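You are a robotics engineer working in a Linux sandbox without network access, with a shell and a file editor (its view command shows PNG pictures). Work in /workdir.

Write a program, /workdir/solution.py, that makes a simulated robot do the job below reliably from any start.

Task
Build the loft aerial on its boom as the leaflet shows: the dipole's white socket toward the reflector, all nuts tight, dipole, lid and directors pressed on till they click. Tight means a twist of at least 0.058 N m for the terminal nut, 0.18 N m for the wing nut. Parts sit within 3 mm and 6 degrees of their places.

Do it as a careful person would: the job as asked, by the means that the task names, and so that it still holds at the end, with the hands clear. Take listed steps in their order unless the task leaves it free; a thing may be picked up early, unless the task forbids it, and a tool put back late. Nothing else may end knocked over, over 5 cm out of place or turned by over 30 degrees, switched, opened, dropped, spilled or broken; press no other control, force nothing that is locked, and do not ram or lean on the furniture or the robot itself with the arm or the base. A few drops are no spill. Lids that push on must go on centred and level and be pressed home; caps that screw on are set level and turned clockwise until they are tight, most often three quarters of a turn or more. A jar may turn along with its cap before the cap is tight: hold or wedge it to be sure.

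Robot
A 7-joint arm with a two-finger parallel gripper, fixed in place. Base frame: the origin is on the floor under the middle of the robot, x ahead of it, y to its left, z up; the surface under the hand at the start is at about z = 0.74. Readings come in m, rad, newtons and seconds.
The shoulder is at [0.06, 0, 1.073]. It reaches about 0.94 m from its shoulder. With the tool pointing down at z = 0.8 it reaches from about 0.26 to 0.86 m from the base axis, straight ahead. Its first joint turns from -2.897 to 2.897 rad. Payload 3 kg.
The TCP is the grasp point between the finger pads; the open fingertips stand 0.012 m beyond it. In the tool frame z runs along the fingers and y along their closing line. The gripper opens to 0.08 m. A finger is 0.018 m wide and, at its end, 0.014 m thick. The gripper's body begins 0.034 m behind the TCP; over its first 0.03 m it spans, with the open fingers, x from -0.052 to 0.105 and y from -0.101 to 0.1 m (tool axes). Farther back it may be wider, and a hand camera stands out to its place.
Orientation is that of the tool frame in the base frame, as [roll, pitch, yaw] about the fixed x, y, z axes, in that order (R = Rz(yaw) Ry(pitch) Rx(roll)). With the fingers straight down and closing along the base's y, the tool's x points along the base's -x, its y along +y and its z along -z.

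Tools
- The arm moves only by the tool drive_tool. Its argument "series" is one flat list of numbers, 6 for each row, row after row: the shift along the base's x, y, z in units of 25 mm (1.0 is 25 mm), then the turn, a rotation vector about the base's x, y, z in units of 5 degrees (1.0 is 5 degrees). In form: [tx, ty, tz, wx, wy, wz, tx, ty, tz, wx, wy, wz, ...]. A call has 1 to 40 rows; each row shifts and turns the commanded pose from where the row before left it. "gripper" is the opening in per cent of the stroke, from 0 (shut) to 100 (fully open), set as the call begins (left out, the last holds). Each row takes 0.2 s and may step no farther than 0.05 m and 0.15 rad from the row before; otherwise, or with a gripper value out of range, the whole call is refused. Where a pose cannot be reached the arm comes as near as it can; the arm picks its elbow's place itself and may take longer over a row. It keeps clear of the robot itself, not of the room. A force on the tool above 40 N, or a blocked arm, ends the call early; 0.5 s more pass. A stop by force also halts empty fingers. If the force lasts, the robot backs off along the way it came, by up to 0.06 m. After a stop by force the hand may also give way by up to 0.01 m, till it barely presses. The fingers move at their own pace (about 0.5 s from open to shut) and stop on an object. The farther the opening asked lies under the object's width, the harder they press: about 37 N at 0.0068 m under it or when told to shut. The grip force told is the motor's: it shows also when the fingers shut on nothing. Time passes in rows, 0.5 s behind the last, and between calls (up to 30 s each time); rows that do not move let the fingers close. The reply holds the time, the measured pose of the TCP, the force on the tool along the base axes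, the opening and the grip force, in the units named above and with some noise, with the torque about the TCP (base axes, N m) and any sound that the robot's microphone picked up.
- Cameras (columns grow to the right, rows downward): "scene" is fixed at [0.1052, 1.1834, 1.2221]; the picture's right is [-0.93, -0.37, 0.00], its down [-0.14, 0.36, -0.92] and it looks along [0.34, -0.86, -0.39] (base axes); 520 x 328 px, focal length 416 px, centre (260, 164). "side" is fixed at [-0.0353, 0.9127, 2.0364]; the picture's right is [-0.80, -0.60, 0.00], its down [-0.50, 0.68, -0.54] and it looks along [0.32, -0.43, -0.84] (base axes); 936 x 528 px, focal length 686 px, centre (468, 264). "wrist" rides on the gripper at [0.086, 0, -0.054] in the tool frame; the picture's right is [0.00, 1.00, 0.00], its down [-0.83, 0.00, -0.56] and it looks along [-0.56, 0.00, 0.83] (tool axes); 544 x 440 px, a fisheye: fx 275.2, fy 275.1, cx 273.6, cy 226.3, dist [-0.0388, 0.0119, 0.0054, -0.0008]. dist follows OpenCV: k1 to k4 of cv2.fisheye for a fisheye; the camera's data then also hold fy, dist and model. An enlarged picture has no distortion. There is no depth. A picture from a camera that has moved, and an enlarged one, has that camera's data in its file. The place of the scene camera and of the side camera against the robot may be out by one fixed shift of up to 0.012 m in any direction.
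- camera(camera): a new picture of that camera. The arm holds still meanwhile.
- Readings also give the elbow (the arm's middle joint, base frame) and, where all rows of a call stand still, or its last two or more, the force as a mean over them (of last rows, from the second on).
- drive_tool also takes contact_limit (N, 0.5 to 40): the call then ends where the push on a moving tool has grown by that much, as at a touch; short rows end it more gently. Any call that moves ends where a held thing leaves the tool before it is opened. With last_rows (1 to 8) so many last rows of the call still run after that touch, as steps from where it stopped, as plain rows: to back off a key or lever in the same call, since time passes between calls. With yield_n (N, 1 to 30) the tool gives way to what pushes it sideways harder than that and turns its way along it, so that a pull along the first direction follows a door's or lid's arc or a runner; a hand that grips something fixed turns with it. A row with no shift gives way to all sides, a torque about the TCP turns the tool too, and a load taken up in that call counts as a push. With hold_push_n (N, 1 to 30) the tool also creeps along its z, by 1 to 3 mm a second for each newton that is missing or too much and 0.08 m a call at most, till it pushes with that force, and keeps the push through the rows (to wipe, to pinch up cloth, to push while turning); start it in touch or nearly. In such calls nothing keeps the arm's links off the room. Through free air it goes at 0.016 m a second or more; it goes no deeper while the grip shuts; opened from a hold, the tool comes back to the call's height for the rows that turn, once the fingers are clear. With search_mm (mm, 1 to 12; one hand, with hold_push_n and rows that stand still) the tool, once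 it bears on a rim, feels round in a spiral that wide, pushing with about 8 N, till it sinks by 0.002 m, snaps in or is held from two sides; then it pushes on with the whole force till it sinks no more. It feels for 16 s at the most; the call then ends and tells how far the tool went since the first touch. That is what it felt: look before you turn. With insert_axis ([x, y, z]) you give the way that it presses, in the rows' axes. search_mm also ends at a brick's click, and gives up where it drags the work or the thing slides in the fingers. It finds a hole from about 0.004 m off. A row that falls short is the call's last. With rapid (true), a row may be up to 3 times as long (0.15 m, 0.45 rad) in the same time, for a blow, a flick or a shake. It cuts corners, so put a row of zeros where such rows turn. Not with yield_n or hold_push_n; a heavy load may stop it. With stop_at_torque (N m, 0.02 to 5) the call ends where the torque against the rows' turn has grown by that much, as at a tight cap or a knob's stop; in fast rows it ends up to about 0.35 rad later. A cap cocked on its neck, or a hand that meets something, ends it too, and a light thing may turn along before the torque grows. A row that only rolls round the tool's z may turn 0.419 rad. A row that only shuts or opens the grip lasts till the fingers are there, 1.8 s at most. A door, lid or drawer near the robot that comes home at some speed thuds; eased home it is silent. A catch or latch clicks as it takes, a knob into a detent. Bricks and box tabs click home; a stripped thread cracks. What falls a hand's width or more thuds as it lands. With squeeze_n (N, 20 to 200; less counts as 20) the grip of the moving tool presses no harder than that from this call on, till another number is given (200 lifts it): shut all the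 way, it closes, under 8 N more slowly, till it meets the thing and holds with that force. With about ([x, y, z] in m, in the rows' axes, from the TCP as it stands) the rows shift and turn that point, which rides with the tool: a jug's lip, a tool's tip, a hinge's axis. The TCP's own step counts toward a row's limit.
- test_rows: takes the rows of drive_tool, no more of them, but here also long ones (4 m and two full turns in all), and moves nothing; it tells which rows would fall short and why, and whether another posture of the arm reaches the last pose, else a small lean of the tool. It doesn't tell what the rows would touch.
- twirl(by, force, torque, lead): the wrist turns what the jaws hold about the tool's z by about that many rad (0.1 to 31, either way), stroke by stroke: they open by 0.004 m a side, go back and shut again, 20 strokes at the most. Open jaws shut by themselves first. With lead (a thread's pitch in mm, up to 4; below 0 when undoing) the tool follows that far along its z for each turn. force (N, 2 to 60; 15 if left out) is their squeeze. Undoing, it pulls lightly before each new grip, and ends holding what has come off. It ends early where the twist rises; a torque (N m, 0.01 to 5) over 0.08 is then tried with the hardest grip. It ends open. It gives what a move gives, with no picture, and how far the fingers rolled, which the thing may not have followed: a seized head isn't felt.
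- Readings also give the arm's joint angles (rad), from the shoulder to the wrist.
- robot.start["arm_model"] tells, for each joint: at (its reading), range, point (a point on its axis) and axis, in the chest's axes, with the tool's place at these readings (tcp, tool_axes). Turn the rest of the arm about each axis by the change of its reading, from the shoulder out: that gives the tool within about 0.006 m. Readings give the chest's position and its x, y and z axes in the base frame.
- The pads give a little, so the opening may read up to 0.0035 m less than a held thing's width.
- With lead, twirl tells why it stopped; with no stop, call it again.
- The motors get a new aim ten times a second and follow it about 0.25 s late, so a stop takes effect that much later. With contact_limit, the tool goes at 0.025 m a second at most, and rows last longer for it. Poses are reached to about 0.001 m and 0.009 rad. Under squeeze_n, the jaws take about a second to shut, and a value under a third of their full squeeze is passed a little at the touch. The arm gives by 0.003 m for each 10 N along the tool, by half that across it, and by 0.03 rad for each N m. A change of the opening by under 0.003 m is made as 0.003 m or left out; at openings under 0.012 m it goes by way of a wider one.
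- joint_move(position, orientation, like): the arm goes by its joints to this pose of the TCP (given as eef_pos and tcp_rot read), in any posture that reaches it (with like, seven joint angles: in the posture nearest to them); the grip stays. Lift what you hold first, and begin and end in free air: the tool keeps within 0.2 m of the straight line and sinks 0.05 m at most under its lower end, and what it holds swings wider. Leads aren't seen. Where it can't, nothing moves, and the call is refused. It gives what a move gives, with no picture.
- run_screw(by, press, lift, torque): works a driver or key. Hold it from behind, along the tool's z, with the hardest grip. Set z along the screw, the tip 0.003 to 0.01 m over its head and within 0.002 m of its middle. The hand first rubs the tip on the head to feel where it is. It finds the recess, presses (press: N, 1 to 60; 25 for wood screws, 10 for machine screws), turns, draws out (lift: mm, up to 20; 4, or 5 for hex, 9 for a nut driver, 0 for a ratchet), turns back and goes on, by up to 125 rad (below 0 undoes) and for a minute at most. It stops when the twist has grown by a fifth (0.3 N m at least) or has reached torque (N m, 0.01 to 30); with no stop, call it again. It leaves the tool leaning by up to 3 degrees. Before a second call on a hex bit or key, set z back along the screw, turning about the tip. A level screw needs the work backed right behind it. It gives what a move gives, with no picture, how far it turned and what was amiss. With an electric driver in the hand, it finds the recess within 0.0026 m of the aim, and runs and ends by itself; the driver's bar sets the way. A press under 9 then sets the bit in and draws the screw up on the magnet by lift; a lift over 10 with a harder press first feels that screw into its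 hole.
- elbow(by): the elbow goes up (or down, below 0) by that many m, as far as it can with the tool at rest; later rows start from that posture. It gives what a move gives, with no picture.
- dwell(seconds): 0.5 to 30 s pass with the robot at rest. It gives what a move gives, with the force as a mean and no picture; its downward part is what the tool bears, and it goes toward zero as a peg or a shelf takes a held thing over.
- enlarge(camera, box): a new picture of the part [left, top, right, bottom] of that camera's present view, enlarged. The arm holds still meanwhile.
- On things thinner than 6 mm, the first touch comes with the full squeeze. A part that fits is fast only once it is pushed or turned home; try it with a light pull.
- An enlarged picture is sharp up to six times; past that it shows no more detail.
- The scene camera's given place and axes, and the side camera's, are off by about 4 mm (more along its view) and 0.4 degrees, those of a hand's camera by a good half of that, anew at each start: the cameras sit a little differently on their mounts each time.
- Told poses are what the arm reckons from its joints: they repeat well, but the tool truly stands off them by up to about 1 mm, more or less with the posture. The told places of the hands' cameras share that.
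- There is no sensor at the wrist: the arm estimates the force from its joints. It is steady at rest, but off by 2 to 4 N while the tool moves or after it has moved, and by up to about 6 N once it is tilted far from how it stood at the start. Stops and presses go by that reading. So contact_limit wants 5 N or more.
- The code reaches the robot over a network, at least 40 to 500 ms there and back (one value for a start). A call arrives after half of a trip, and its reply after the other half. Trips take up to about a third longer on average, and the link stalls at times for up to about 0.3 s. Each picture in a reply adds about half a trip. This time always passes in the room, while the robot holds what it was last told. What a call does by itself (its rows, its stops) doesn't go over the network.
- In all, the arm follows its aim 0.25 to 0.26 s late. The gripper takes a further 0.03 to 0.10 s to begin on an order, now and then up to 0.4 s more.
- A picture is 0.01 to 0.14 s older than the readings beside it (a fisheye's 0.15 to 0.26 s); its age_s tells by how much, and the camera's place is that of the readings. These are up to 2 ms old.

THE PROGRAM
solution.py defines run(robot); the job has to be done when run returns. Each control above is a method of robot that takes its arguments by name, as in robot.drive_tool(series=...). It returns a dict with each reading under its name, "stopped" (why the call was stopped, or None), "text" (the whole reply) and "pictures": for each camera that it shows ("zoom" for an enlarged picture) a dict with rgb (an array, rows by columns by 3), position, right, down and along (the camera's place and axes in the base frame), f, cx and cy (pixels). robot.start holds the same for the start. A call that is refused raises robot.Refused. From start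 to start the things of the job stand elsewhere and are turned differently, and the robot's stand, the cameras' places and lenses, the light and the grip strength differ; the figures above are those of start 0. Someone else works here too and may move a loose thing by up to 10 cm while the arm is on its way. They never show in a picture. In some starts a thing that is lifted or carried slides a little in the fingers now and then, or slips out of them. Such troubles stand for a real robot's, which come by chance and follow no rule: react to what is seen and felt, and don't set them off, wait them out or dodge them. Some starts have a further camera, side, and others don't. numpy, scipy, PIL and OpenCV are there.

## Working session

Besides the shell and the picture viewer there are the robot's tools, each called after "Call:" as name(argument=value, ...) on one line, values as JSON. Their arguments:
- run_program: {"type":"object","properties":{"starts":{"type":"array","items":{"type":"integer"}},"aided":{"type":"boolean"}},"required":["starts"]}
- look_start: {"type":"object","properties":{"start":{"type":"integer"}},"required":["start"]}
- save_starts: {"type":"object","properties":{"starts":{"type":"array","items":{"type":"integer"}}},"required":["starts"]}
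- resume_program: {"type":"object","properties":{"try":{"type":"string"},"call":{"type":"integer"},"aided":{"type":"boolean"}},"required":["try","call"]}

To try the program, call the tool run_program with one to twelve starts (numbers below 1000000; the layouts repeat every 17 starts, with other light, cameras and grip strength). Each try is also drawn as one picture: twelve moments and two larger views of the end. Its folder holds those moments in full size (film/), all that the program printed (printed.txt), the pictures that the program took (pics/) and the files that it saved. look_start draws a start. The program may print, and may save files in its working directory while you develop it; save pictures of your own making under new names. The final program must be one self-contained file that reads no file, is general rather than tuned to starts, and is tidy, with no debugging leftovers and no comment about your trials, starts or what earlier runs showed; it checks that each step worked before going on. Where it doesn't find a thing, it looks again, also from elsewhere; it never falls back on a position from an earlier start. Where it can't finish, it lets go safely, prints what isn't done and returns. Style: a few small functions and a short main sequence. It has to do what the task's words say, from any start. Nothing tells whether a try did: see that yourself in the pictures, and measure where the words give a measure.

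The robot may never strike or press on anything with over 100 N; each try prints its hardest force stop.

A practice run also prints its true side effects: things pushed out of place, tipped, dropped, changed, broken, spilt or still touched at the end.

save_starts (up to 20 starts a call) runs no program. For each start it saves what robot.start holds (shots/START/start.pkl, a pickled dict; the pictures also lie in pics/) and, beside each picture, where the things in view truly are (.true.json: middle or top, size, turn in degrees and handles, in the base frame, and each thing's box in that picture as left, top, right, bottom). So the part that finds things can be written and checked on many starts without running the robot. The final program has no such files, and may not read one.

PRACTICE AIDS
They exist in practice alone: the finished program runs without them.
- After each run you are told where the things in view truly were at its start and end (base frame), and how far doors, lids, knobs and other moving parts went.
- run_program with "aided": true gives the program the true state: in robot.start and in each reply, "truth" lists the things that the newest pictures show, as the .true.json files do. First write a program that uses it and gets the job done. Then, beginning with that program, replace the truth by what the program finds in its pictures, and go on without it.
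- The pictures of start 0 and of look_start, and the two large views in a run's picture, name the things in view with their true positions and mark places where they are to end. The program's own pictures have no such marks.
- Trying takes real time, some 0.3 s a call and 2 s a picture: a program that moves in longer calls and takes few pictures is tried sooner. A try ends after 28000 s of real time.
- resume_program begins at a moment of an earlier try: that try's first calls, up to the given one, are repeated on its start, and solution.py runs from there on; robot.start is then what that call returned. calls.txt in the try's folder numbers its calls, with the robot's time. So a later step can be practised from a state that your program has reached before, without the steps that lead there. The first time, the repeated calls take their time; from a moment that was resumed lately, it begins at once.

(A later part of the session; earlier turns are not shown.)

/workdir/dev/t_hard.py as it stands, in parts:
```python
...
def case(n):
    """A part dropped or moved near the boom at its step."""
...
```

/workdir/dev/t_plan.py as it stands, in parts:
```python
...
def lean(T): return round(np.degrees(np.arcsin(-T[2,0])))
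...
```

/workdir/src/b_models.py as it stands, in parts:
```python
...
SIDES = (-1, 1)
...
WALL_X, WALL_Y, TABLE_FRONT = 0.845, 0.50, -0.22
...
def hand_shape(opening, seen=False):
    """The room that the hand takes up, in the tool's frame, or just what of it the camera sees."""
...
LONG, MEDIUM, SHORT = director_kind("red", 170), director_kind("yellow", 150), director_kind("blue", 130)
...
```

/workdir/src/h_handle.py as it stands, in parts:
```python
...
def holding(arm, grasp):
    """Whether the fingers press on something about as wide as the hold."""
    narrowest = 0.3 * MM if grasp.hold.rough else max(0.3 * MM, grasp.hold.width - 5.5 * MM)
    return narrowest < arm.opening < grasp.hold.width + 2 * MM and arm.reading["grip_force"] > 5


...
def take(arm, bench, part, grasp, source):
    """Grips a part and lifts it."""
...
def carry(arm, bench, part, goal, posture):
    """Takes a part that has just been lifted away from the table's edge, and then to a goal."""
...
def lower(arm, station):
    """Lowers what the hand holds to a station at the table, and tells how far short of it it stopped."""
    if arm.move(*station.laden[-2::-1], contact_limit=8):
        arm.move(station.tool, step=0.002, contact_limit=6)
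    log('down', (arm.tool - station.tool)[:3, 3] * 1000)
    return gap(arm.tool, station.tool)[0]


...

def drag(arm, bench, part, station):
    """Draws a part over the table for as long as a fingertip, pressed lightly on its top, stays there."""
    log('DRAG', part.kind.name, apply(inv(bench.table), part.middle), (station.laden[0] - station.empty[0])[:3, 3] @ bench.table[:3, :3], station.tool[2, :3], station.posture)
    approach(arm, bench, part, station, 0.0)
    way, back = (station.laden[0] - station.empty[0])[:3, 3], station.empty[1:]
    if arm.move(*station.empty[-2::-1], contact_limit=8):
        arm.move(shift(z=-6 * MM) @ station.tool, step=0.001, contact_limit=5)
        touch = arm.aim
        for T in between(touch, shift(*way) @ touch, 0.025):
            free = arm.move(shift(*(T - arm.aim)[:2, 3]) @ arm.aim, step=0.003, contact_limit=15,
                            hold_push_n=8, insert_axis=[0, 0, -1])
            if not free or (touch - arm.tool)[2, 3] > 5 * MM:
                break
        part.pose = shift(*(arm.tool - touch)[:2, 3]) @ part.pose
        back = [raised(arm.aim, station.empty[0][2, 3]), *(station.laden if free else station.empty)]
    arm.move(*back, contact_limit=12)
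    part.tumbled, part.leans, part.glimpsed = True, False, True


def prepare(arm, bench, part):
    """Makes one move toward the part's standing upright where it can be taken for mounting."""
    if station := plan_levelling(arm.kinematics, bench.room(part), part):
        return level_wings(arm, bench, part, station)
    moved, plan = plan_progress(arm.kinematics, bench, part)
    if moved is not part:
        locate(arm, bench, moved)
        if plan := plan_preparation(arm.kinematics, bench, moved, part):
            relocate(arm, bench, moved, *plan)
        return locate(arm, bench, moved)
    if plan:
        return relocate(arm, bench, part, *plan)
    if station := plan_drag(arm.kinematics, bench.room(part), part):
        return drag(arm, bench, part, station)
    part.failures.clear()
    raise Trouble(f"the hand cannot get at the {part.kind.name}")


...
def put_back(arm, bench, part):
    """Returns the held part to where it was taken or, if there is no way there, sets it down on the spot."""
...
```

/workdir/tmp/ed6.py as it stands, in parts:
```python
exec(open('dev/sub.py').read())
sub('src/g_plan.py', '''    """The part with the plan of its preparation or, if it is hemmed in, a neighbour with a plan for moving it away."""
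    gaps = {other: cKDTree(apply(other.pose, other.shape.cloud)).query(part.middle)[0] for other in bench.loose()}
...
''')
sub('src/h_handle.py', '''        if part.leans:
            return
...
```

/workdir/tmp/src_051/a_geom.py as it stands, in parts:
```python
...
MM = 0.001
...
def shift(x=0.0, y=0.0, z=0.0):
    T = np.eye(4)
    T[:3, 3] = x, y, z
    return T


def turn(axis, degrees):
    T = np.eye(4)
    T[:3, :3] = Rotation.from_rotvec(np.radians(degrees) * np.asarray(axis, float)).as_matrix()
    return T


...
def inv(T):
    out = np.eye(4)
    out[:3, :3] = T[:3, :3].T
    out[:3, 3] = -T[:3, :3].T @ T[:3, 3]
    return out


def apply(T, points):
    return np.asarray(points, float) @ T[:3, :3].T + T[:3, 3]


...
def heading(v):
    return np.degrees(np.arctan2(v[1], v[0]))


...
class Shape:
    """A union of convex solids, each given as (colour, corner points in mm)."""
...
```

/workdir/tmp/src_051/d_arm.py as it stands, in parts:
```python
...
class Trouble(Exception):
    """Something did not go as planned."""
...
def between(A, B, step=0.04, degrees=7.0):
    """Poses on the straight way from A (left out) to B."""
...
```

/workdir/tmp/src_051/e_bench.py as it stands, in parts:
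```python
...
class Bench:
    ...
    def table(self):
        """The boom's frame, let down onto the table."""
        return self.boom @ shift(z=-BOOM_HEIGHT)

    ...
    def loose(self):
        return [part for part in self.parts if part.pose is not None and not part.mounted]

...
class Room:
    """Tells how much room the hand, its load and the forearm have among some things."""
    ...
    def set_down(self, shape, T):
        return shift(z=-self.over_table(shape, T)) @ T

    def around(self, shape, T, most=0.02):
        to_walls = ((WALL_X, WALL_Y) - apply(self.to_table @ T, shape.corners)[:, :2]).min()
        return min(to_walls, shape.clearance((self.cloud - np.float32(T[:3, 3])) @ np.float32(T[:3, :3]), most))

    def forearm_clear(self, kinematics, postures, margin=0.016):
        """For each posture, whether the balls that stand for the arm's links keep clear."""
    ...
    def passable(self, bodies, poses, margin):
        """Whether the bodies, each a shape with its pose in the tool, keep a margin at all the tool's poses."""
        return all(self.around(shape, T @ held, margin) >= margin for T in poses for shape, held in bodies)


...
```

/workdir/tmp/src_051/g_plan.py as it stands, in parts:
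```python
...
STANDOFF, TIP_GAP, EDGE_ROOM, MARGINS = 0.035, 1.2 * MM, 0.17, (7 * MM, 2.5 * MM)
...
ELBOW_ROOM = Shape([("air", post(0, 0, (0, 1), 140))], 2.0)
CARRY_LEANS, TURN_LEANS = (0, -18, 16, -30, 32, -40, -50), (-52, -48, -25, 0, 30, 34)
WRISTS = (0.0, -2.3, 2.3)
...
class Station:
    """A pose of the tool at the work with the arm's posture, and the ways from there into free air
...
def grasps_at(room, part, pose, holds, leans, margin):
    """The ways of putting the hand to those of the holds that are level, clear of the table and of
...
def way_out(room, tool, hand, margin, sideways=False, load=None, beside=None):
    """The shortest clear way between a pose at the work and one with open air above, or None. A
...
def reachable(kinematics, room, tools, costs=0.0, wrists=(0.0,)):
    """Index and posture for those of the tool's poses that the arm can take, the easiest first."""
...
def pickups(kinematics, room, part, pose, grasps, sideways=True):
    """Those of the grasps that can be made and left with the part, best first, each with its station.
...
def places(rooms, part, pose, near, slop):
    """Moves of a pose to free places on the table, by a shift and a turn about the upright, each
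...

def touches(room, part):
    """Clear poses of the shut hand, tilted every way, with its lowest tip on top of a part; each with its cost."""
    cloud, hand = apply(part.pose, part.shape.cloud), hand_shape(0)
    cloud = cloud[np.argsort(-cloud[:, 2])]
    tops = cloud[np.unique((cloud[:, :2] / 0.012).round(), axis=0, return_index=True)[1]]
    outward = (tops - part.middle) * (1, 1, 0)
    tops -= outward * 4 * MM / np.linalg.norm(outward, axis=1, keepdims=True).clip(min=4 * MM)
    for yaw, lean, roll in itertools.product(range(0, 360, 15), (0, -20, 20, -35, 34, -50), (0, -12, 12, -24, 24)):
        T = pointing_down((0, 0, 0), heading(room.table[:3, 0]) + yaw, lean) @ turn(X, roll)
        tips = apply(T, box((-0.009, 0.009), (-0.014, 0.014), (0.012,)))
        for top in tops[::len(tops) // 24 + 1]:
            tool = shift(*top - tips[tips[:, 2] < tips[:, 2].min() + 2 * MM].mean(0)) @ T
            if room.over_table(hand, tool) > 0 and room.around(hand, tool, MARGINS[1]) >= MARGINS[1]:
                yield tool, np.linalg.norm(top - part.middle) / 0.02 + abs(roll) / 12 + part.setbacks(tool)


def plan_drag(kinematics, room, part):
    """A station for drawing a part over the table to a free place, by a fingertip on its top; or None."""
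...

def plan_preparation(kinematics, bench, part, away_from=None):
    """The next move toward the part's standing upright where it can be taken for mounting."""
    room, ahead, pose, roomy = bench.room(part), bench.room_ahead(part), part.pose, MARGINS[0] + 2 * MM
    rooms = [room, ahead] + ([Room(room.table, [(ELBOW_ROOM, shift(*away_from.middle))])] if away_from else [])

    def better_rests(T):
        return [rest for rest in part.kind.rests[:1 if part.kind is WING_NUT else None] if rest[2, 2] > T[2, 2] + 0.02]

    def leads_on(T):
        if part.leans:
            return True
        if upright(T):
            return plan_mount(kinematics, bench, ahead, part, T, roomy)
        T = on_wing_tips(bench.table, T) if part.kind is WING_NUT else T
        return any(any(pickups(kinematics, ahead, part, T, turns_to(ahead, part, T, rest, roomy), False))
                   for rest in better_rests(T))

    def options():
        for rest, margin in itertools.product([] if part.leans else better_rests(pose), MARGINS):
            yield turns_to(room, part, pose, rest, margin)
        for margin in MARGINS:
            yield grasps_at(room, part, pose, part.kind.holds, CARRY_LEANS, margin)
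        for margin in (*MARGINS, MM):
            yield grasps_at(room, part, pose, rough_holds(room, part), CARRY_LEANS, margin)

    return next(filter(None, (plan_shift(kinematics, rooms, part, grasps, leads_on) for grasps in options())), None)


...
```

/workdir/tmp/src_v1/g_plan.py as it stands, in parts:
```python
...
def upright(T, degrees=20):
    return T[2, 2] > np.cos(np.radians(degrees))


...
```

```bash
cd /workdir && python - <<'E'
import re
s=open('src/g_plan.py').read()
a=s.index('def touches(room, part):'); b=s.index('def plan_preparation(')
s=s[:a]+s[b:]
s=s.rstrip('\n')+'''


# ---------------------------------------------------------------- raking out a part that the fingers cannot get at

RAKE_LEANS, RAKE_MARGIN, RAKE_GAP = (0, 25, -25, -50), 4 * MM, 7 * MM


class Rake:
    """A spare director held by one end. Its tool is the hand's pose with the other end just over
    the origin and pointing along x; its body is the room that hand and director take up together."""

    def __init__(self, room, part, grasp, source):
        self.part, self.grasp, self.source = part, grasp, source
        tip = grasp.hold.point * (1, -1, 1) - 6 * MM * np.sign(grasp.hold.point[1]) * Y
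        bearing = heading(part.pose[:3, :3] @ (tip - grasp.hold.point))
        pose = room.set_down(part.shape, turn(Y, 15 if upright(part.pose) else 6) @ turn(Z, -bearing) @ part.pose)
        self.tool = shift(*-apply(pose, tip)[:2], 2.5 * MM) @ pose @ grasp.tool
        solids = hand_shape(8).solids + [apply(inv(grasp.tool), solid) for solid in part.shape.solids]
        self.body = Shape([("hand", solid / MM) for solid in solids], 20.0)


def rakes(kinematics, bench, part):
    """The ways of taking up a spare director with the fingers upright or pointing toward its free end."""
    spare = [other for other in bench.loose() if other.kind in (LONG, MEDIUM, SHORT) and other is not part]
    for other in sorted(spare, key=lambda other: upright(other.pose)):
        room, ends = bench.room(other), [hold for hold in other.kind.holds if abs(hold.point[1]) > 0.05]
        grasps = [grasp for grasp in grasps_at(room, other, other.pose, ends, RAKE_LEANS, MARGINS[0])
                  if grasp.tool[1, 2] * np.sign(grasp.hold.point[1]) < 0.1 and not other.leans]
        yield from (Rake(room, other, *found) for found in pickups(kinematics, room, other, other.pose, grasps, False))


def pushes(room, part):
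    """Free ways over the table that take a part away from tall things, from the table's edge and
    from the end of the arm's reach; the best first."""
    heights, least = apply(room.to_table, room.cloud)[:, 2], min(room.around(part.shape, part.pose), 0) - MM
    tall = 0.02 * np.unique((room.cloud[(heights > 0.035) & (heights < 0.15), :2] / 0.02).round(), axis=0)

    def hardship(way):
        point = part.middle + way
        crowding = np.linalg.norm(np.maximum(0, 0.14 - np.linalg.norm(tall - point[:2], axis=1)))
        return (crowding / 3 + max(0, np.linalg.norm(point[:2]) - 0.76) + 0.1 * np.linalg.norm(way)
                + max(0, TABLE_FRONT + 0.12 - apply(room.to_table, point)[1]))

    ways = [length * turn(Z, angle)[:3, :3] @ room.table[:3, 0]
            for angle in range(0, 360, 15) for length in (0.03, 0.06, 0.09, 0.13)]
    for way in sorted(ways, key=hardship):
        if hardship(way) < hardship(0 * way) - 0.008:
            if room.passable([(part.shape, np.eye(4))], between(part.pose, shift(*way) @ part.pose, 0.005), least):
                yield way


def behind(part, way):
    """Places for a rake's tip, with x along its rod, from which it would push a part along a way:
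    with the tip beyond the part's middle, or just beyond its nearer end."""
    for angle, side in itertools.product((90, 70, 110), SIDES):
        frame = turn(Z, heading(way) - side * angle)
        along, across, _ = apply(inv(frame) @ part.pose, part.shape.cloud).T
        for tip in (along.mean() + 0.025, along.min() + 0.035):
            yield frame @ shift(tip, side * ((side * across)[along < tip + 0.005].min() - 4.5 * MM - RAKE_GAP))


def plan_raking(kinematics, bench, part):
    """A rake, its station behind the part and the way along which it pushes; or None."""
    room, choice = bench.room(part), list(itertools.islice(rakes(kinematics, bench, part), 16))
    for way in pushes(room, part) if choice else ():
        sweep, ease = shift(*way + RAKE_GAP * way / np.linalg.norm(way)), shift(*-RAKE_GAP * way / np.linalg.norm(way))
        found = [(rake, tool) for T in behind(part, way) for rake in choice for tool in [T @ rake.tool]
                 if room.passable([(rake.body, np.eye(4))], between(sweep @ tool, tool, 0.007), RAKE_MARGIN)]
        for i, posture in reachable(kinematics, room, [tool for _, tool in found], wrists=WRISTS):
            rake, tool = found[i]
            inward = way_out(room, tool, rake.body, RAKE_MARGIN, True, beside=(part.shape, part.pose))
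            if onward := inward and way_out(room, ease @ sweep @ tool, rake.body, RAKE_MARGIN, True):
                postures, reached = kinematics.solve(np.array(inward + onward), [posture] * 6, 12)
                if reached.all() and room.forearm_clear(kinematics, postures).all():
                    return rake, Station(tool, posture, inward, [sweep @ tool] + onward), way
    return None
'''
open('src/g_plan.py','w').write(s)
s=open('src/h_handle.py').read()
a=s.index('def drag(arm'); b=s.index('def prepare(')
s=s[:a]+'''def rake_out(arm, bench, part, rake, station, way):
    """Pushes a part over the table with the free end of a spare director, and lays that back."""
    log('RAKE', part.kind.name, apply(inv(bench.table), part.middle), way @ bench.table[:3, :3], rake.part.kind.name, upright(rake.part.pose), station.tool[2, :3], station.posture)
    take(arm, bench, rake.part, rake.grasp, rake.source)
    carry(arm, bench, rake.part, station.laden[-1], station.posture)
    swept = lower(arm, station) < 5 * MM and arm.move(station.empty[0], step=0.005, contact_limit=7)
    arm.move(*(station.empty if swept else station.laden), contact_limit=10)
    part.pose = shift(*way * swept) @ part.pose
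    part.tumbled, part.leans, part.glimpsed, rake.part.glimpsed = True, False, True, True
    if not holding(arm, rake.grasp):
        raise Trouble(f"the {rake.part.kind.name} has left the fingers")
    put_back(arm, bench, rake.part)
    rake.part.failures.clear()


'''+s[b:]
s=s.replace('''    if station := plan_drag(arm.kinematics, bench.room(part), part):
        return drag(arm, bench, part, station)
''','''    if plan := plan_raking(arm.kinematics, bench, part):
        return rake_out(arm, bench, part, *plan)
''')
open('src/h_handle.py','w').write(s)
E
cat > dev/t_rake.py <<'E'
__n=__name__; __name__='x'; exec(open('/workdir/dev/t_hard.py').read()); __name__=__n
HARD=eval('['+open('/workdir/tmp/hardlist.txt').read()+']')
def solve(b,kin,p):
    out=[]
    for o in b.loose():
        if o is not p and cKDTree(apply(o.pose,o.shape.cloud)).query(p.middle)[0]<0.14:
            for cost,move in places([b.room(o),Room(b.table,[(ELBOW_ROOM,shift(*p.middle))])],o,o.pose,o.middle,0): o.pose=move@o.pose; break
    for _ in range(4):
        r=plan_raking(kin,b,p)
        if not r: return 'FAIL',out
        rake,s,way=r; p.pose=shift(*way)@p.pose
        out.append(f"{(way@b.table[:3,:3])[:2].round(2)} {rake.part.kind.name[0]}{'U'*upright(rake.part.pose)} l{lean(s.tool)} w{s.posture[4]:.1f}")
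        room=b.room(p)
        if any(pickups(kin,room,p,p.pose,grasps_at(room,p,p.pose,p.kind.holds,CARRY_LEANS,MARGINS[1]))): return 'ok',out
    return 'LOOP',out
if __name__=='__main__':
  for n in (HARD[int(sys.argv[1])::2] if len(sys.argv[1])==1 else eval(sys.argv[1])):
    b,kin,p=case(n); t=time.time(); at=apply(inv(b.table),p.middle)[:2].round(3)
    r,out=solve(b,kin,p)
    print(n,r,p.kind.name[:8],at,'up%.1f'%p.pose[2,2],'; '.join(out),round(time.time()-t),flush=True)
E
(OMP_NUM_THREADS=1 timeout 400 python dev/t_rake.py 0 > tmp/d0.txt 2>&1 &  OMP_NUM_THREADS=1 timeout 400 python dev/t_rake.py 1 > tmp/d1.txt 2>&1; wait); cat tmp/d0.txt tmp/d1.txt | cut -c1-130
```

```text
1 FAIL terminal [-0.011  0.05 ] up1.0 [-0.04  0.04] y l19 w0.3; [-0.05  0.03] y l-19 w-0.4 35
6 ok lid [0.185 0.016] up1.0 [0.06 0.06] y l19 w-2.1 3
8 ok matching [-0.015 -0.019] up1.0 [-0.13  0.03] r l19 w0.0 2
11 ok wing nut [-0.036 -0.016] up0.0 [-0.09 -0.09] rU l-15 w1.0; [-0.06  0.02] b l-6 w-2.4 5
14 ok yellow d [ 0.085 -0.019] up1.0 [ 0.09 -0.09] b l-44 w-1.5 1
16 ok lid [0.153 0.057] up1.0 [0.04 0.04] r l-19 w-2.2 2
21 ok yellow d [ 0.164 -0.012] up0.0 [0.09 0.09] y l-19 w-0.2 2
25 FAIL wing nut [ 0.067 -0.014] up1.0  14
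30 FAIL dipole [0.014 0.076] up1.0 [ 0.03 -0.01] y l-19 w-0.3; [0.03 0.01] y l19 w-0.0 5
36 FAIL wing nut [-0.017  0.062] up0.0  136
39 ok terminal [ 0.019 -0.064] up0.0 [-0.13 -0.03] r l-6 w0.2 1
50 FAIL yellow d [0.143 0.092] up0.0 [-0.01  0.03] b l-19 w0.4; [-0.01  0.03] b l-6 w-0.2 18
60 ok matching [ 0.202 -0.01 ] up1.0 [0.09 0.09] r l19 w2.5 4
63 ok lid [-0.036 -0.005] up1.0 [-0.13  0.  ] r l19 w-2.4 1
68 FAIL terminal [0.081 0.073] up1.0  14
70 ok matching [ 0.143 -0.024] up1.0 [ 0.11 -0.07] r l-19 w-1.2 3
73 ok terminal [0.101 0.019] up1.0 [0.09 0.02] r l-19 w-0.6; [0.02 0.02] r l19 w-1.9 9
78 ok matching [0.083 0.04 ] up1.0 [0.13 0.03] yU l-10 w0.1; [-0.02  0.06] rU l-15 w-0.4 4
84 ok red dire [0.182 0.057] up0.0 [0.09 0.  ] y l-19 w-2.2 6
88 ok wing nut [-0.036  0.083] up0.0 [-0.11 -0.07] b l-6 w-0.5 4
90 FAIL matching [0.164 0.036] up-0.6 [0.13 0.03] r l-19 w-2.0; [-0.02  0.02] r l-19 w-0.4 17
92 FAIL lid [ 0.125 -0.011] up0.0 [ 0.11 -0.07] y l-19 w2.5; [-0.02 -0.03] y l-19 w1.1 4
104 ok yellow d [ 0.27  -0.016] up1.0 [0.11 0.06] bU l10 w0.1 3
108 ok blue dir [0.257 0.037] up1.0 [0.05 0.03] b l-44 w2.8; [0.13 0.03] b l-19 w-0.1 7
112 ok wing nut [ 0.015 -0.052] up0.0 [ 0.11 -0.07] r l6 w0.1 1
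122 ok yellow d [ 0.278 -0.036] up1.0 [ 0.06 -0.06] b l19 w2.3 2
124 ok yellow d [0.157 0.045] up0.0 [0.13 0.03] yU l-10 w-0.8 1
130 ok terminal [0.095 0.003] up-1.0 [0.08 0.05] r l-19 w-2.1; [0.06 0.02] yU l15 w0.1 9
138 ok lid [-0.016 -0.059] up1.0 [-0.13  0.  ] yU l-15 w0.3 1
145 FAIL lid [0.108 0.053] up0.0 [0.06 0.02] r l19 w-2.1; [0.03 0.02] r l19 w-2.1 5
149 FAIL wing nut [0.059 0.052] up0.0  12
162 ok wing nut [-0.09   0.006] up0.0 [-0.13  0.  ] r l-19 w-0.7 1
165 FAIL terminal [0.026 0.068] up0.0 [0.   0.09] r l-6 w0.7 5
167 FAIL wing nut [-0.038  0.048] up0.0 [-0.08  0.04] r l-19 w-0.4; [-0.03  0.01] r l6 w0.1 30
171 FAIL wing nut [0.018 0.078] up0.0  26
175 ok lid [ 0.167 -0.022] up1.0 [ 0.11 -0.07] r l-19 w-1.4 3
3 ok wing nut [-0.04  -0.025] up1.0 [-0.09 -0.09] r l-6 w0.0 5
7 FAIL lid [0.084 0.074] up1.0  14
9 FAIL blue dir [0.238 0.03 ] up1.0 [0.06 0.02] b l-19 w2.4 11
12 ok dipole [ 0.126 -0.019] up-0.9 [ 0.05 -0.08] y l-19 w-1.2 4
15 ok red dire [0.124 0.022] up1.0 [0.11 0.06] y l-19 w-0.2 2
19 ok matching [ 0.109 -0.034] up1.0 [ 0.11 -0.07] r l-19 w-1.2 1
22 FAIL matching [0.036 0.08 ] up-1.0  14
28 ok blue dir [0.303 0.016] up0.0 [0.08 0.05] b l-44 w1.5 2
35 ok matching [0.161 0.04 ] up1.0 [0.09 0.02] b l-19 w0.1; [-0.04  0.04] b l6 w-0.1 7
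38 FAIL terminal [0.09  0.015] up0.0  26
45 FAIL lid [0.089 0.046] up1.0 [-0.03  0.05] rU l-15 w-0.4 30
59 ok lid [ 0.215 -0.001] up1.0 [0.09 0.09] r l19 w-2.2 2
61 ok matching [-0.045  0.036] up1.0 [-0.13  0.03] y l-44 w-1.0 5
67 LOOP matching [0.054 0.079] up-0.6 [0.09 0.  ] b l-19 w0.2; [ 0.06 -0.02] y l6 w-0.1; [0.02 0.02] r l-19 w-2.3; [0.03 0.02] y l
69 ok lid [ 0.148 -0.03 ] up1.0 [ 0.11 -0.07] b l-19 w-0.8 2
71 ok dipole [-0.015  0.001] up1.0 [-0.13  0.  ] b l-44 w-1.9 1
77 FAIL yellow d [0.127 0.036] up0.0  11
81 FAIL terminal [0.115 0.068] up0.0  15
86 ok lid [ 0.131 -0.044] up1.0 [ 0.11 -0.07] rU l-15 w0.3 1
89 ok lid [0.155 0.016] up1.0 [0.06 0.06] r l-19 w-0.3 2
91 ok dipole [ 0.11  -0.025] up1.0 [ 0.02 -0.09] y l19 w0.5 1
99 ok terminal [ 0.038 -0.058] up0.0 [-0.13  0.  ] y l-44 w-1.5 3
105 ok red dire [ 0.136 -0.013] up0.0 [ 0.13 -0.03] y l-19 w-2.1 6
111 ok wing nut [-0.046  0.009] up0.0 [-0.11  0.06] yU l10 w0.4 2
118 FAIL blue dir [0.25 0.02] up1.0  3
123 ok red dire [ 0.178 -0.017] up1.0 [ 0.09 -0.09] y l-44 w-1.4 2
127 ok wing nut [-0.034 -0.094] up0.0 [-0.13  0.  ] r l-44 w-1.8 1
132 FAIL wing nut [-0.012  0.062] up1.0  19
143 FAIL matching [0.07  0.088] up1.0 [0.04 0.04] y l-19 w-0.2 11
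146 ok yellow d [0.205 0.037] up-1.0 [0.13 0.03] bU l-10 w0.1 2
161 ok terminal [ 0.061 -0.064] up1.0 [ 0.13 -0.03] r l-44 w-2.2 1
164 ok wing nut [-0.031  0.115] up0.0 [-0.06  0.06] rU l-15 w0.6 6
166 FAIL red dire [0.162 0.016] up1.0 [0.09 0.02] y l-6 w0.0 5
169 ok terminal [0.154 0.014] up1.0 [0.04 0.04] r l-19 w-2.2; [0.09 0.02] y l6 w-0.1 8
173 FAIL wing nut [0.069 0.012] up0.0  11
177 FAIL terminal [0.073 0.048] up1.0  15
185 ok dipole [ 0.14  -0.007] up1.0 [ 0.06 -0.06] y l-19 w0.2 4
193 ok terminal [ 0.087 -0.026] up0.0 [ 0.13 -0.03] y l-19 w-2.1 3
203 FAIL yellow d [0.097 0.039] up0.0 [0.13 0.  ] b l-19 w0.2; [0.02 0.02] b l-19 w-2.4 12
213 ok red dire [0.174 0.005] up1.0 [0.05 0.08] r l19 w-2.2 2
223 ok blue dir [0.31  0.043] up0.0 [0.13 0.03] b l-19 w-0.0 2
231 ok lid [0.09  0.032] up1.0 [ 0.13 -0.  ] rU l-15 w-0.2; [-0.04  0.08] yU l-15 w-0.4 11
237 ok terminal [0.057 0.076] up-1.0 [0.13 0.  ] b l-19 w0.2; [0.03 0.01] y l6 w-0.0; [0.03 0.02] r l-19 w-2.0 7
```

```bash
cd /workdir && ls && wc -l src/*.py && ls dev && cat src/a_geom.py src/d_arm.py
```

```text
__pycache__
dev
pics
runs
shots
solution.py
src
start0
tmp
   161 src/a_geom.py
   181 src/b_models.py
   175 src/c_fit.py
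   193 src/d_arm.py
   183 src/e_bench.py
   324 src/f_find.py
   388 src/g_plan.py
   282 src/h_handle.py
   189 src/i_mount.py
    67 src/j_main.py
  2143 total
base.py
brief.sh
build.sh
cal0.py
cal1.py
cal2.py
cal3.py
cal4.py
cal5.py
cal6.py
cal7.py
calls.sh
col.py
e1.py
e10.py
e11.py
e2.py
e3.py
e4.py
e5.py
e6.py
e7.py
e8.py
e9.py
final.sh
fing0.py
fing1.py
fing2.py
inject.py
inject2.py
leaf.py
log.py
main.py
mech.py
mkposes.py
mont.py
nores.py
ortho.py
p_drag.py
p_lash.py
recal.py
replay.py
shapefit.py
sheet.py
short.py
show.sh
st_drop.py
st_turn.py
state.py
sub.py
t_boom.py
t_cal.py
t_close.py
t_dist.py
t_drag.py
t_drops.py
t_hard.py
t_ik.py
t_loc.py
t_nores.py
t_p2.py
t_p3.py
t_p4.py
t_plan.py
t_r2.py
t_rake.py
t_rest.py
t_so.py
t_space.py
t_survey.py
t_travel.py
t_under.py
t_why.py
t_wn.py
tools.py
tri.py
v1.py
"""Builds the loft aerial on its boom, in the order of the leaflet.

Every part has a small solid model. Parts are found by their colours in pictures of the hand's
camera and measured by fitting the model's edges, on the table and again between the fingers.
Grasps are chosen by testing a model of hand and arm against the models of all that was found.
"""
import contextlib
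import functools
import itertools
import re

import cv2
import numpy as np
from scipy.ndimage import gaussian_filter
from scipy.spatial import ConvexHull, cKDTree
from scipy.spatial.transform import Rotation

MM = 0.001
X, Y, Z = np.eye(3)


# ---------------------------------------------------------------- poses (4 x 4 matrices)

def shift(x=0.0, y=0.0, z=0.0):
    T = np.eye(4)
    T[:3, 3] = x, y, z
    return T


def turn(axis, degrees):
    T = np.eye(4)
    T[:3, :3] = Rotation.from_rotvec(np.radians(degrees) * np.asarray(axis, float)).as_matrix()
    return T


def nudge(step):
    """The pose given by a shift and a rotation vector."""
    T = shift(*step[:3])
    T[:3, :3] = Rotation.from_rotvec(step[3:6]).as_matrix()
    return T


def inv(T):
    out = np.eye(4)
    out[:3, :3] = T[:3, :3].T
    out[:3, 3] = -T[:3, :3].T @ T[:3, 3]
    return out


def apply(T, points):
    return np.asarray(points, float) @ T[:3, :3].T + T[:3, 3]


def rotvec(T):
    return Rotation.from_matrix(T[:3, :3]).as_rotvec()


def gap(A, B):
    """Distance (m) and angle (degrees) between two poses."""
    return np.linalg.norm(A[:3, 3] - B[:3, 3]), np.degrees(np.linalg.norm(rotvec(inv(A) @ B)))


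def heading(v):
    return np.degrees(np.arctan2(v[1], v[0]))


def wrap(degrees):
    return (degrees + 180) % 360 - 180


def raised(T, z):
    return shift(z=max(0.0, z - T[2, 3])) @ T


def pointing_down(point, yaw, lean=0.0):
    """A tool pose. At yaw 0 the camera is on the -x side; a positive lean lowers the camera."""
    return shift(*point) @ turn(Z, yaw) @ turn(Y, 180 - lean)


# ---------------------------------------------------------------- solid models

def box(x, y, z):
    return np.array(list(itertools.product(x, y, z)), float)


def rod(a, b, radius, sides=32):
    a, b = np.array(a, float), np.array(b, float)
    u = np.cross(b - a, X if abs((b - a)[0]) < 0.9 * np.linalg.norm(b - a) else Z)
    v = np.cross(b - a, u)
    angles = np.linspace(0, 2 * np.pi, sides, endpoint=False)[:, None]
    ring = np.cos(angles) * u / np.linalg.norm(u) + np.sin(angles) * v / np.linalg.norm(v)
    return np.vstack([a + radius * ring, b + radius * ring])


def post(x, y, z, radius):
    return rod((x, y, z[0]), (x, y, z[1]), radius)


def plate(outline, y):
    """A flat solid with this outline in x and z."""
    return np.array([(x, side, z) for x, z in outline for side in y], float)


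class Shape:
    """A union of convex solids, each given as (colour, corner points in mm)."""

    def __init__(self, solids, spacing=1.0):
        self.colours = np.array([colour for colour, _ in solids])
        self.solids = [points * MM for _, points in solids]
        self.corners = np.vstack(self.solids)
        self.low, self.high = self.corners.min(0), self.corners.max(0)
        hulls = [ConvexHull(points) for points in self.solids]
        planes = [np.unique(hull.equations.round(7), axis=0) for hull in hulls]
        self.planes = np.vstack(planes)
        self.first_plane = np.cumsum([0] + [len(p) for p in planes[:-1]])
        edges = [edge_points(hull, spacing * MM) for hull in hulls]
        self.points, self.tangents, self.face_a, self.face_b = np.vstack(edges).transpose(1, 0, 2)
        self.edge_colours = np.repeat(self.colours, [len(e) for e in edges])
        self.sharp = (self.face_a * self.face_b).sum(1) < 0.85
        grain = max(4, 4 * spacing) * MM
        surface = np.vstack([self.corners, self.points] + [face_points(hull, 0.7 * grain) for hull in hulls])
        self.cloud = surface[np.unique((surface / grain).round(), axis=0, return_index=True)[1]]

    def clearance(self, points, most):
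        """How far the nearest of the points stays outside, up to a most."""
        for axis in (2, 0, 1):
            points = points[(points[:, axis] > self.low[axis] - most) & (points[:, axis] < self.high[axis] + most)]
        heights = points @ self.planes[:, :3].T + self.planes[:, 3]
        return np.maximum.reduceat(heights, self.first_plane, axis=1).min(initial=most)

    def hides(self, points, eye, margin=-0.05 * MM):
        """For each point, whether the shape lies between it and the eye."""
        near = (points @ self.planes[:, :3].T + self.planes[:, 3] - margin).astype(np.float32)
        slope = (self.planes[:, :3] @ eye + self.planes[:, 3] - margin).astype(np.float32) - near
        crossing = -near / np.where(slope == 0, 1e-12, slope)
        enter = np.maximum.reduceat(np.where(slope < 0, crossing, 0), self.first_plane, axis=1)
        leave = np.minimum.reduceat(np.where(slope >= 0, crossing, 1), self.first_plane, axis=1)
        return (np.maximum(enter, 0) < np.minimum(leave, 1)).any(1)


def edge_points(hull, spacing):
    """Points along a hull's edges, each with its tangent and the normals on both sides."""
    found, run = [], 0.0
    normals = hull.equations[:, :3]
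    for i, neighbours in enumerate(hull.neighbors):
        for k, j in enumerate(neighbours):
            if j > i and normals[i] @ normals[j] < 0.99999:
                a, b = hull.points[np.delete(hull.simplices[i], k)]
                length = np.linalg.norm(b - a)
                run += length / spacing
                count, run = int(run), run % 1
                found += [(a + (b - a) * (n + 0.5) / count, (b - a) / length, normals[i], normals[j])
                          for n in range(count)]
    return np.array(found).reshape(-1, 4, 3)


def face_points(hull, spacing):
    triangles = hull.points[hull.simplices]
    areas = np.linalg.norm(np.cross(triangles[:, 1] - triangles[:, 0], triangles[:, 2] - triangles[:, 0]), axis=1)
    triangles = np.repeat(triangles, (areas / spacing ** 2).astype(int), axis=0)
    return np.einsum("ni,nij->nj", np.random.default_rng(0).dirichlet(np.ones(3), len(triangles)), triangles)


# ---------------------------------------------------------------- the arm

ELBOW_RANGE, LEAST_BEND, WRIST_FROM_SHOULDER = (0.52, 2.99), 0.75, 0.225


class Trouble(Exception):
    """Something did not go as planned."""


class NoWay(Trouble):
    """No move was found, and none was made."""


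class Bump(Trouble):
    """The hand or its load has met something that was not thought to be there."""


class Kinematics:
    """Works on many postures at once; poses are in the base frame."""

    def __init__(self, start):
        model = start["arm_model"]
        chest = np.array(start["chest position"])
        self.at, self.axes = np.array(model["at"]), np.array(model["axis"])
        self.axes /= np.linalg.norm(self.axes, axis=1, keepdims=True)
        self.low, self.high = np.array(model["range"]).T
        self.low[3], self.high[3] = ELBOW_RANGE
        self.points = np.array(model["point"]) + chest
        self.tool = told_pose(start)
        self.cross = np.cross(np.eye(3), self.axes[:, None])

    def forward(self, q):
        """Tool poses, and each joint's axis and a point on it."""
        R, p, axes, points = np.tile(np.eye(3), (len(q), 1, 1)), np.zeros((len(q), 3)), [], []
        for angle, axis, point, K in zip((q - self.at).T[:, :, None, None], self.axes, self.points, self.cross):
            axes.append(R @ axis)
            points.append(R @ point + p)
            R = R @ (np.eye(3) + np.sin(angle) * K + (1 - np.cos(angle)) * (K @ K))
            p = points[-1] - R @ point
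        T = np.tile(np.eye(4), (len(q), 1, 1))
        T[:, :3, :3], T[:, :3, 3] = R, p
        return T @ self.tool, np.stack(axes, 1), np.stack(points, 1)

    def solve(self, goals, q, steps, ease=0.0):
        """Moves postures q toward the goals by least joint motion, as the arm itself does; with
        ease, also toward an upright elbow and the middle of the ranges. Tells which arrived."""
        q = np.array(q, float)
        for step in range(steps + 1):
            T, axes, points = self.forward(q)
            spin = Rotation.from_matrix(goals[:, :3, :3] @ T[:, :3, :3].transpose(0, 2, 1)).as_rotvec()
            error = np.hstack([goals[:, :3, 3] - T[:, :3, 3], 0.3 * spin])
            if step == steps:
                return q, np.linalg.norm(error, axis=1) < 1.5 * MM
            J = np.concatenate([np.cross(axes, T[:, None, :3, 3] - points), 0.3 * axes], 2)
            drift = -ease * (step < steps - 5) * self.strain_slope(q)
            wanted = error - np.einsum("nji,nj->ni", J, drift)
            move = J @ np.linalg.solve(J.transpose(0, 2, 1) @ J + 1e-4 * np.eye(6), wanted[:, :, None])
            move = move[:, :, 0] + drift
            q += move / np.maximum(1, np.abs(move).max(1, keepdims=True) / 0.4)
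            q = np.clip(q, self.low + 0.03, self.high - 0.03)

    def strain(self, q):
        """Grows toward the joints' limits, a stretched elbow and a straight wrist."""
        near_limit = np.maximum(0, 1 - np.minimum(q - self.low, self.high - q) / 0.4).sum(1)
        return 3 * near_limit + 3 * np.maximum(0, 1 - q[:, 3]) + 3 * np.maximum(0, 0.4 - q[:, 5])

    def strain_slope(self, q):
        spent = (2 * q - self.low - self.high) / (self.high - self.low)
        return 2 * spent ** 7 + q * (0, 0, 0.6, 0, 0.1, 0, 0)

    def postures(self, goals, wrist=0.0):
        """An easy posture for each goal, with the wrist rolled about so far, and whether it reaches
        it with room to draw back and to rise past the shoulder."""
        bearing = np.arctan2(goals[:, 1, 3], goals[:, 0, 3] - self.points[0, 0])
        q = np.outer(bearing, np.eye(7)[0]) + (0, 0.3, 0, 2.0, wrist, 0.9, 0)
        q[:, 6] = bearing - wrist - np.arctan2(-goals[:, 0, 1], goals[:, 1, 1])
        middle = (self.low[6] + self.high[6]) / 2
        q[:, 6] = np.clip((q[:, 6] - middle + np.pi) % (2 * np.pi) - np.pi + middle, self.low[6], self.high[6])
        q, reached = self.solve(goals, q, 30, ease=0.3)
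        wrists = self.forward(q)[2][:, 5] - self.points[0]
        reached &= np.hypot(wrists[:, 0], wrists[:, 1]) > WRIST_FROM_SHOULDER
        drawn_back, arrived = self.solve(goals @ shift(z=-0.025), q, 6)
        reached &= arrived & (drawn_back[:, 3] > LEAST_BEND)
        return q, reached & (self.solve(shift(z=0.1) @ goals, q, 10)[1] | (goals[:, 2, 3] > TABLE_Z + 0.15))

    def lifts(self, T, posture, heights):
        """The postures for a pose as it is raised to each of the heights, or as near as it gets. It
        is drawn in or out if it must be."""
        outward, least_bend = turn(Z, heading(T[:3, 3]))[:3, 0], min(LEAST_BEND, posture[3] - 0.01)
        for z in heights:
            goals = np.array([shift(*step * outward) @ raised(T, z) for step in (0, -0.02, 0.03, -0.05, 0.07, -0.1)])
            q, reached = self.solve(goals, [posture] * len(goals), 12)
            reached &= q[:, 3] > least_bend
            posture = q[reached.argmax()] if reached.any() else posture
            yield posture


def told_pose(reading):
    T = shift(*reading["eef_pos"])
    T[:3, :3] = Rotation.from_euler("xyz", reading["tcp_rot"]).as_matrix()
    return T


def between(A, B, step=0.04, degrees=7.0):
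    """Poses on the straight way from A (left out) to B."""
    distance, angle = gap(A, B)
    count = int(max(1, np.ceil(distance / step), np.ceil(angle / degrees)))
    way = np.r_[B[:3, 3] - A[:3, 3], rotvec(B @ inv(A))]
    return [shift(*(A[:3, 3] + k * way[:3])) @ nudge(np.r_[0, 0, 0, k * way[3:]]) @ shift(*-A[:3, 3]) @ A
            for k in np.arange(1, count + 1) / count]


class Arm:
    """The robot's calls in terms of poses."""

    def __init__(self, robot):
        self.robot, self.reading = robot, robot.start
        self.kinematics = Kinematics(robot.start)
        self.aim = self.tool
        self.lens = robot.start["pictures"]["wrist"]
        self.told_mount = inv(self.tool) @ camera_pose(self.lens)
        self.correction, self.table_colour, self.snaps = np.eye(4), None, 0

    tool = property(lambda self: told_pose(self.reading))
    joints = property(lambda self: np.array(self.reading["joint angles"]))
    opening = property(lambda self: self.reading["gripper_width"])
    mount = property(lambda self: self.told_mount @ self.correction)

    def call(self, name, **arguments):
        try:
            self.reading = getattr(self.robot, name)(**arguments)
        except self.robot.Refused as refusal:
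            raise Trouble(f"the robot refused a move ({refusal})") from refusal
        self.aim = self.tool
        self.snaps += bool(re.search(r"heard:.*(snap|click)", self.reading["text"]))
        return self.reading

    def drive(self, poses, rest=0, **options):
        """Runs rows through the poses, then rows that stand still. True if nothing stopped it."""
        poses = [self.aim] + list(poses)
        rows = [np.r_[(b - a)[:3, 3] / 0.025, np.degrees(rotvec(b @ inv(a))) / 5] for a, b in zip(poses, poses[1:])]
        rows += [np.zeros(6)] * rest
        for first in range(0, len(rows), 40):
            reading = self.call("drive_tool", series=np.ravel(rows[first:first + 40]).tolist(), **options)
            if reading["stopped"] or re.search("out of reach|leant on", reading["text"]):
                return False
        if gap(self.tool, poses[-1])[0] < 1.5 * MM:
            self.aim = poses[-1]
        return True

    def move(self, *goals, step=0.04, degrees=7.0, **options):
        stops = (self.aim,) + goals
        return self.drive([T for a, b in zip(stops, stops[1:]) for T in between(a, b, step, degrees)], **options)

    def settle(self, goal, point=(0, 0, 0), within=0.35 * MM, **options):
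        """Goes to a nearby pose and trims away, at a point of the tool, what the joints' coarse steps leave over."""
        free = self.move(goal, step=0.01, **options)
        for _ in range(3):
            error = apply(goal, point) - apply(self.tool, point)
            if not free or (np.linalg.norm(error[:2]) < within and abs(error[2]) < 2 * within):
                break
            free = self.move(shift(*0.7 * error) @ self.aim, **options)
        return free

    def grip(self, opening, **options):
        return self.drive([], rest=4, gripper=float(np.clip(opening / 0.08 * 100, 0, 100)), **options)

    def swing(self, goal, posture):
        """Goes by the joints, to the posture nearest to the one given."""
        self.call("joint_move", position=goal[:3, 3].tolist(), like=posture.tolist(),
                  orientation=Rotation.from_matrix(goal[:3, :3]).as_euler("xyz").tolist())

    def picture(self, box):
        at_rest = self.robot.dwell(seconds=0.5)  # The camera's pictures are late, and the arm has to be still in them.
        zoom = self.robot.enlarge(camera="wrist", box=[int(v) for v in box])["pictures"]["zoom"]
        tool = camera_pose(zoom) @ inv(self.told_mount)
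        tool[:3, 3] = at_rest["eef_pos"]
        return View(zoom, tool, tool @ self.mount, self.opening, self.table_colour)

    def look(self, points, margin=0.01):
        """An enlarged picture that takes in the points."""
        q = apply(inv(self.tool @ self.mount), np.atleast_2d(points))
        off_axis = np.hypot(q[:, 0], q[:, 1]) + 1e-9
        angle = np.arctan2(off_axis, q[:, 2])
        radius = self.lens["f"] * angle * np.polyval(np.r_[self.lens["dist"][::-1], 1], angle ** 2)
        pixels = q[:, :2] * (radius / off_axis)[:, None] + (self.lens["cx"], self.lens["cy"])
        low, high = pixels.min(0), pixels.max(0)
        half = np.maximum((high - low) / 2 + margin * self.lens["f"] / np.linalg.norm(q, axis=1).mean(), 40)
        size = np.array(self.lens["rgb"].shape[1::-1])
        middle = np.clip((low + high) / 2, 80, size - 80)
        return self.picture(np.r_[np.maximum(middle - half, 30), np.minimum(middle + half, size - 30)])
```

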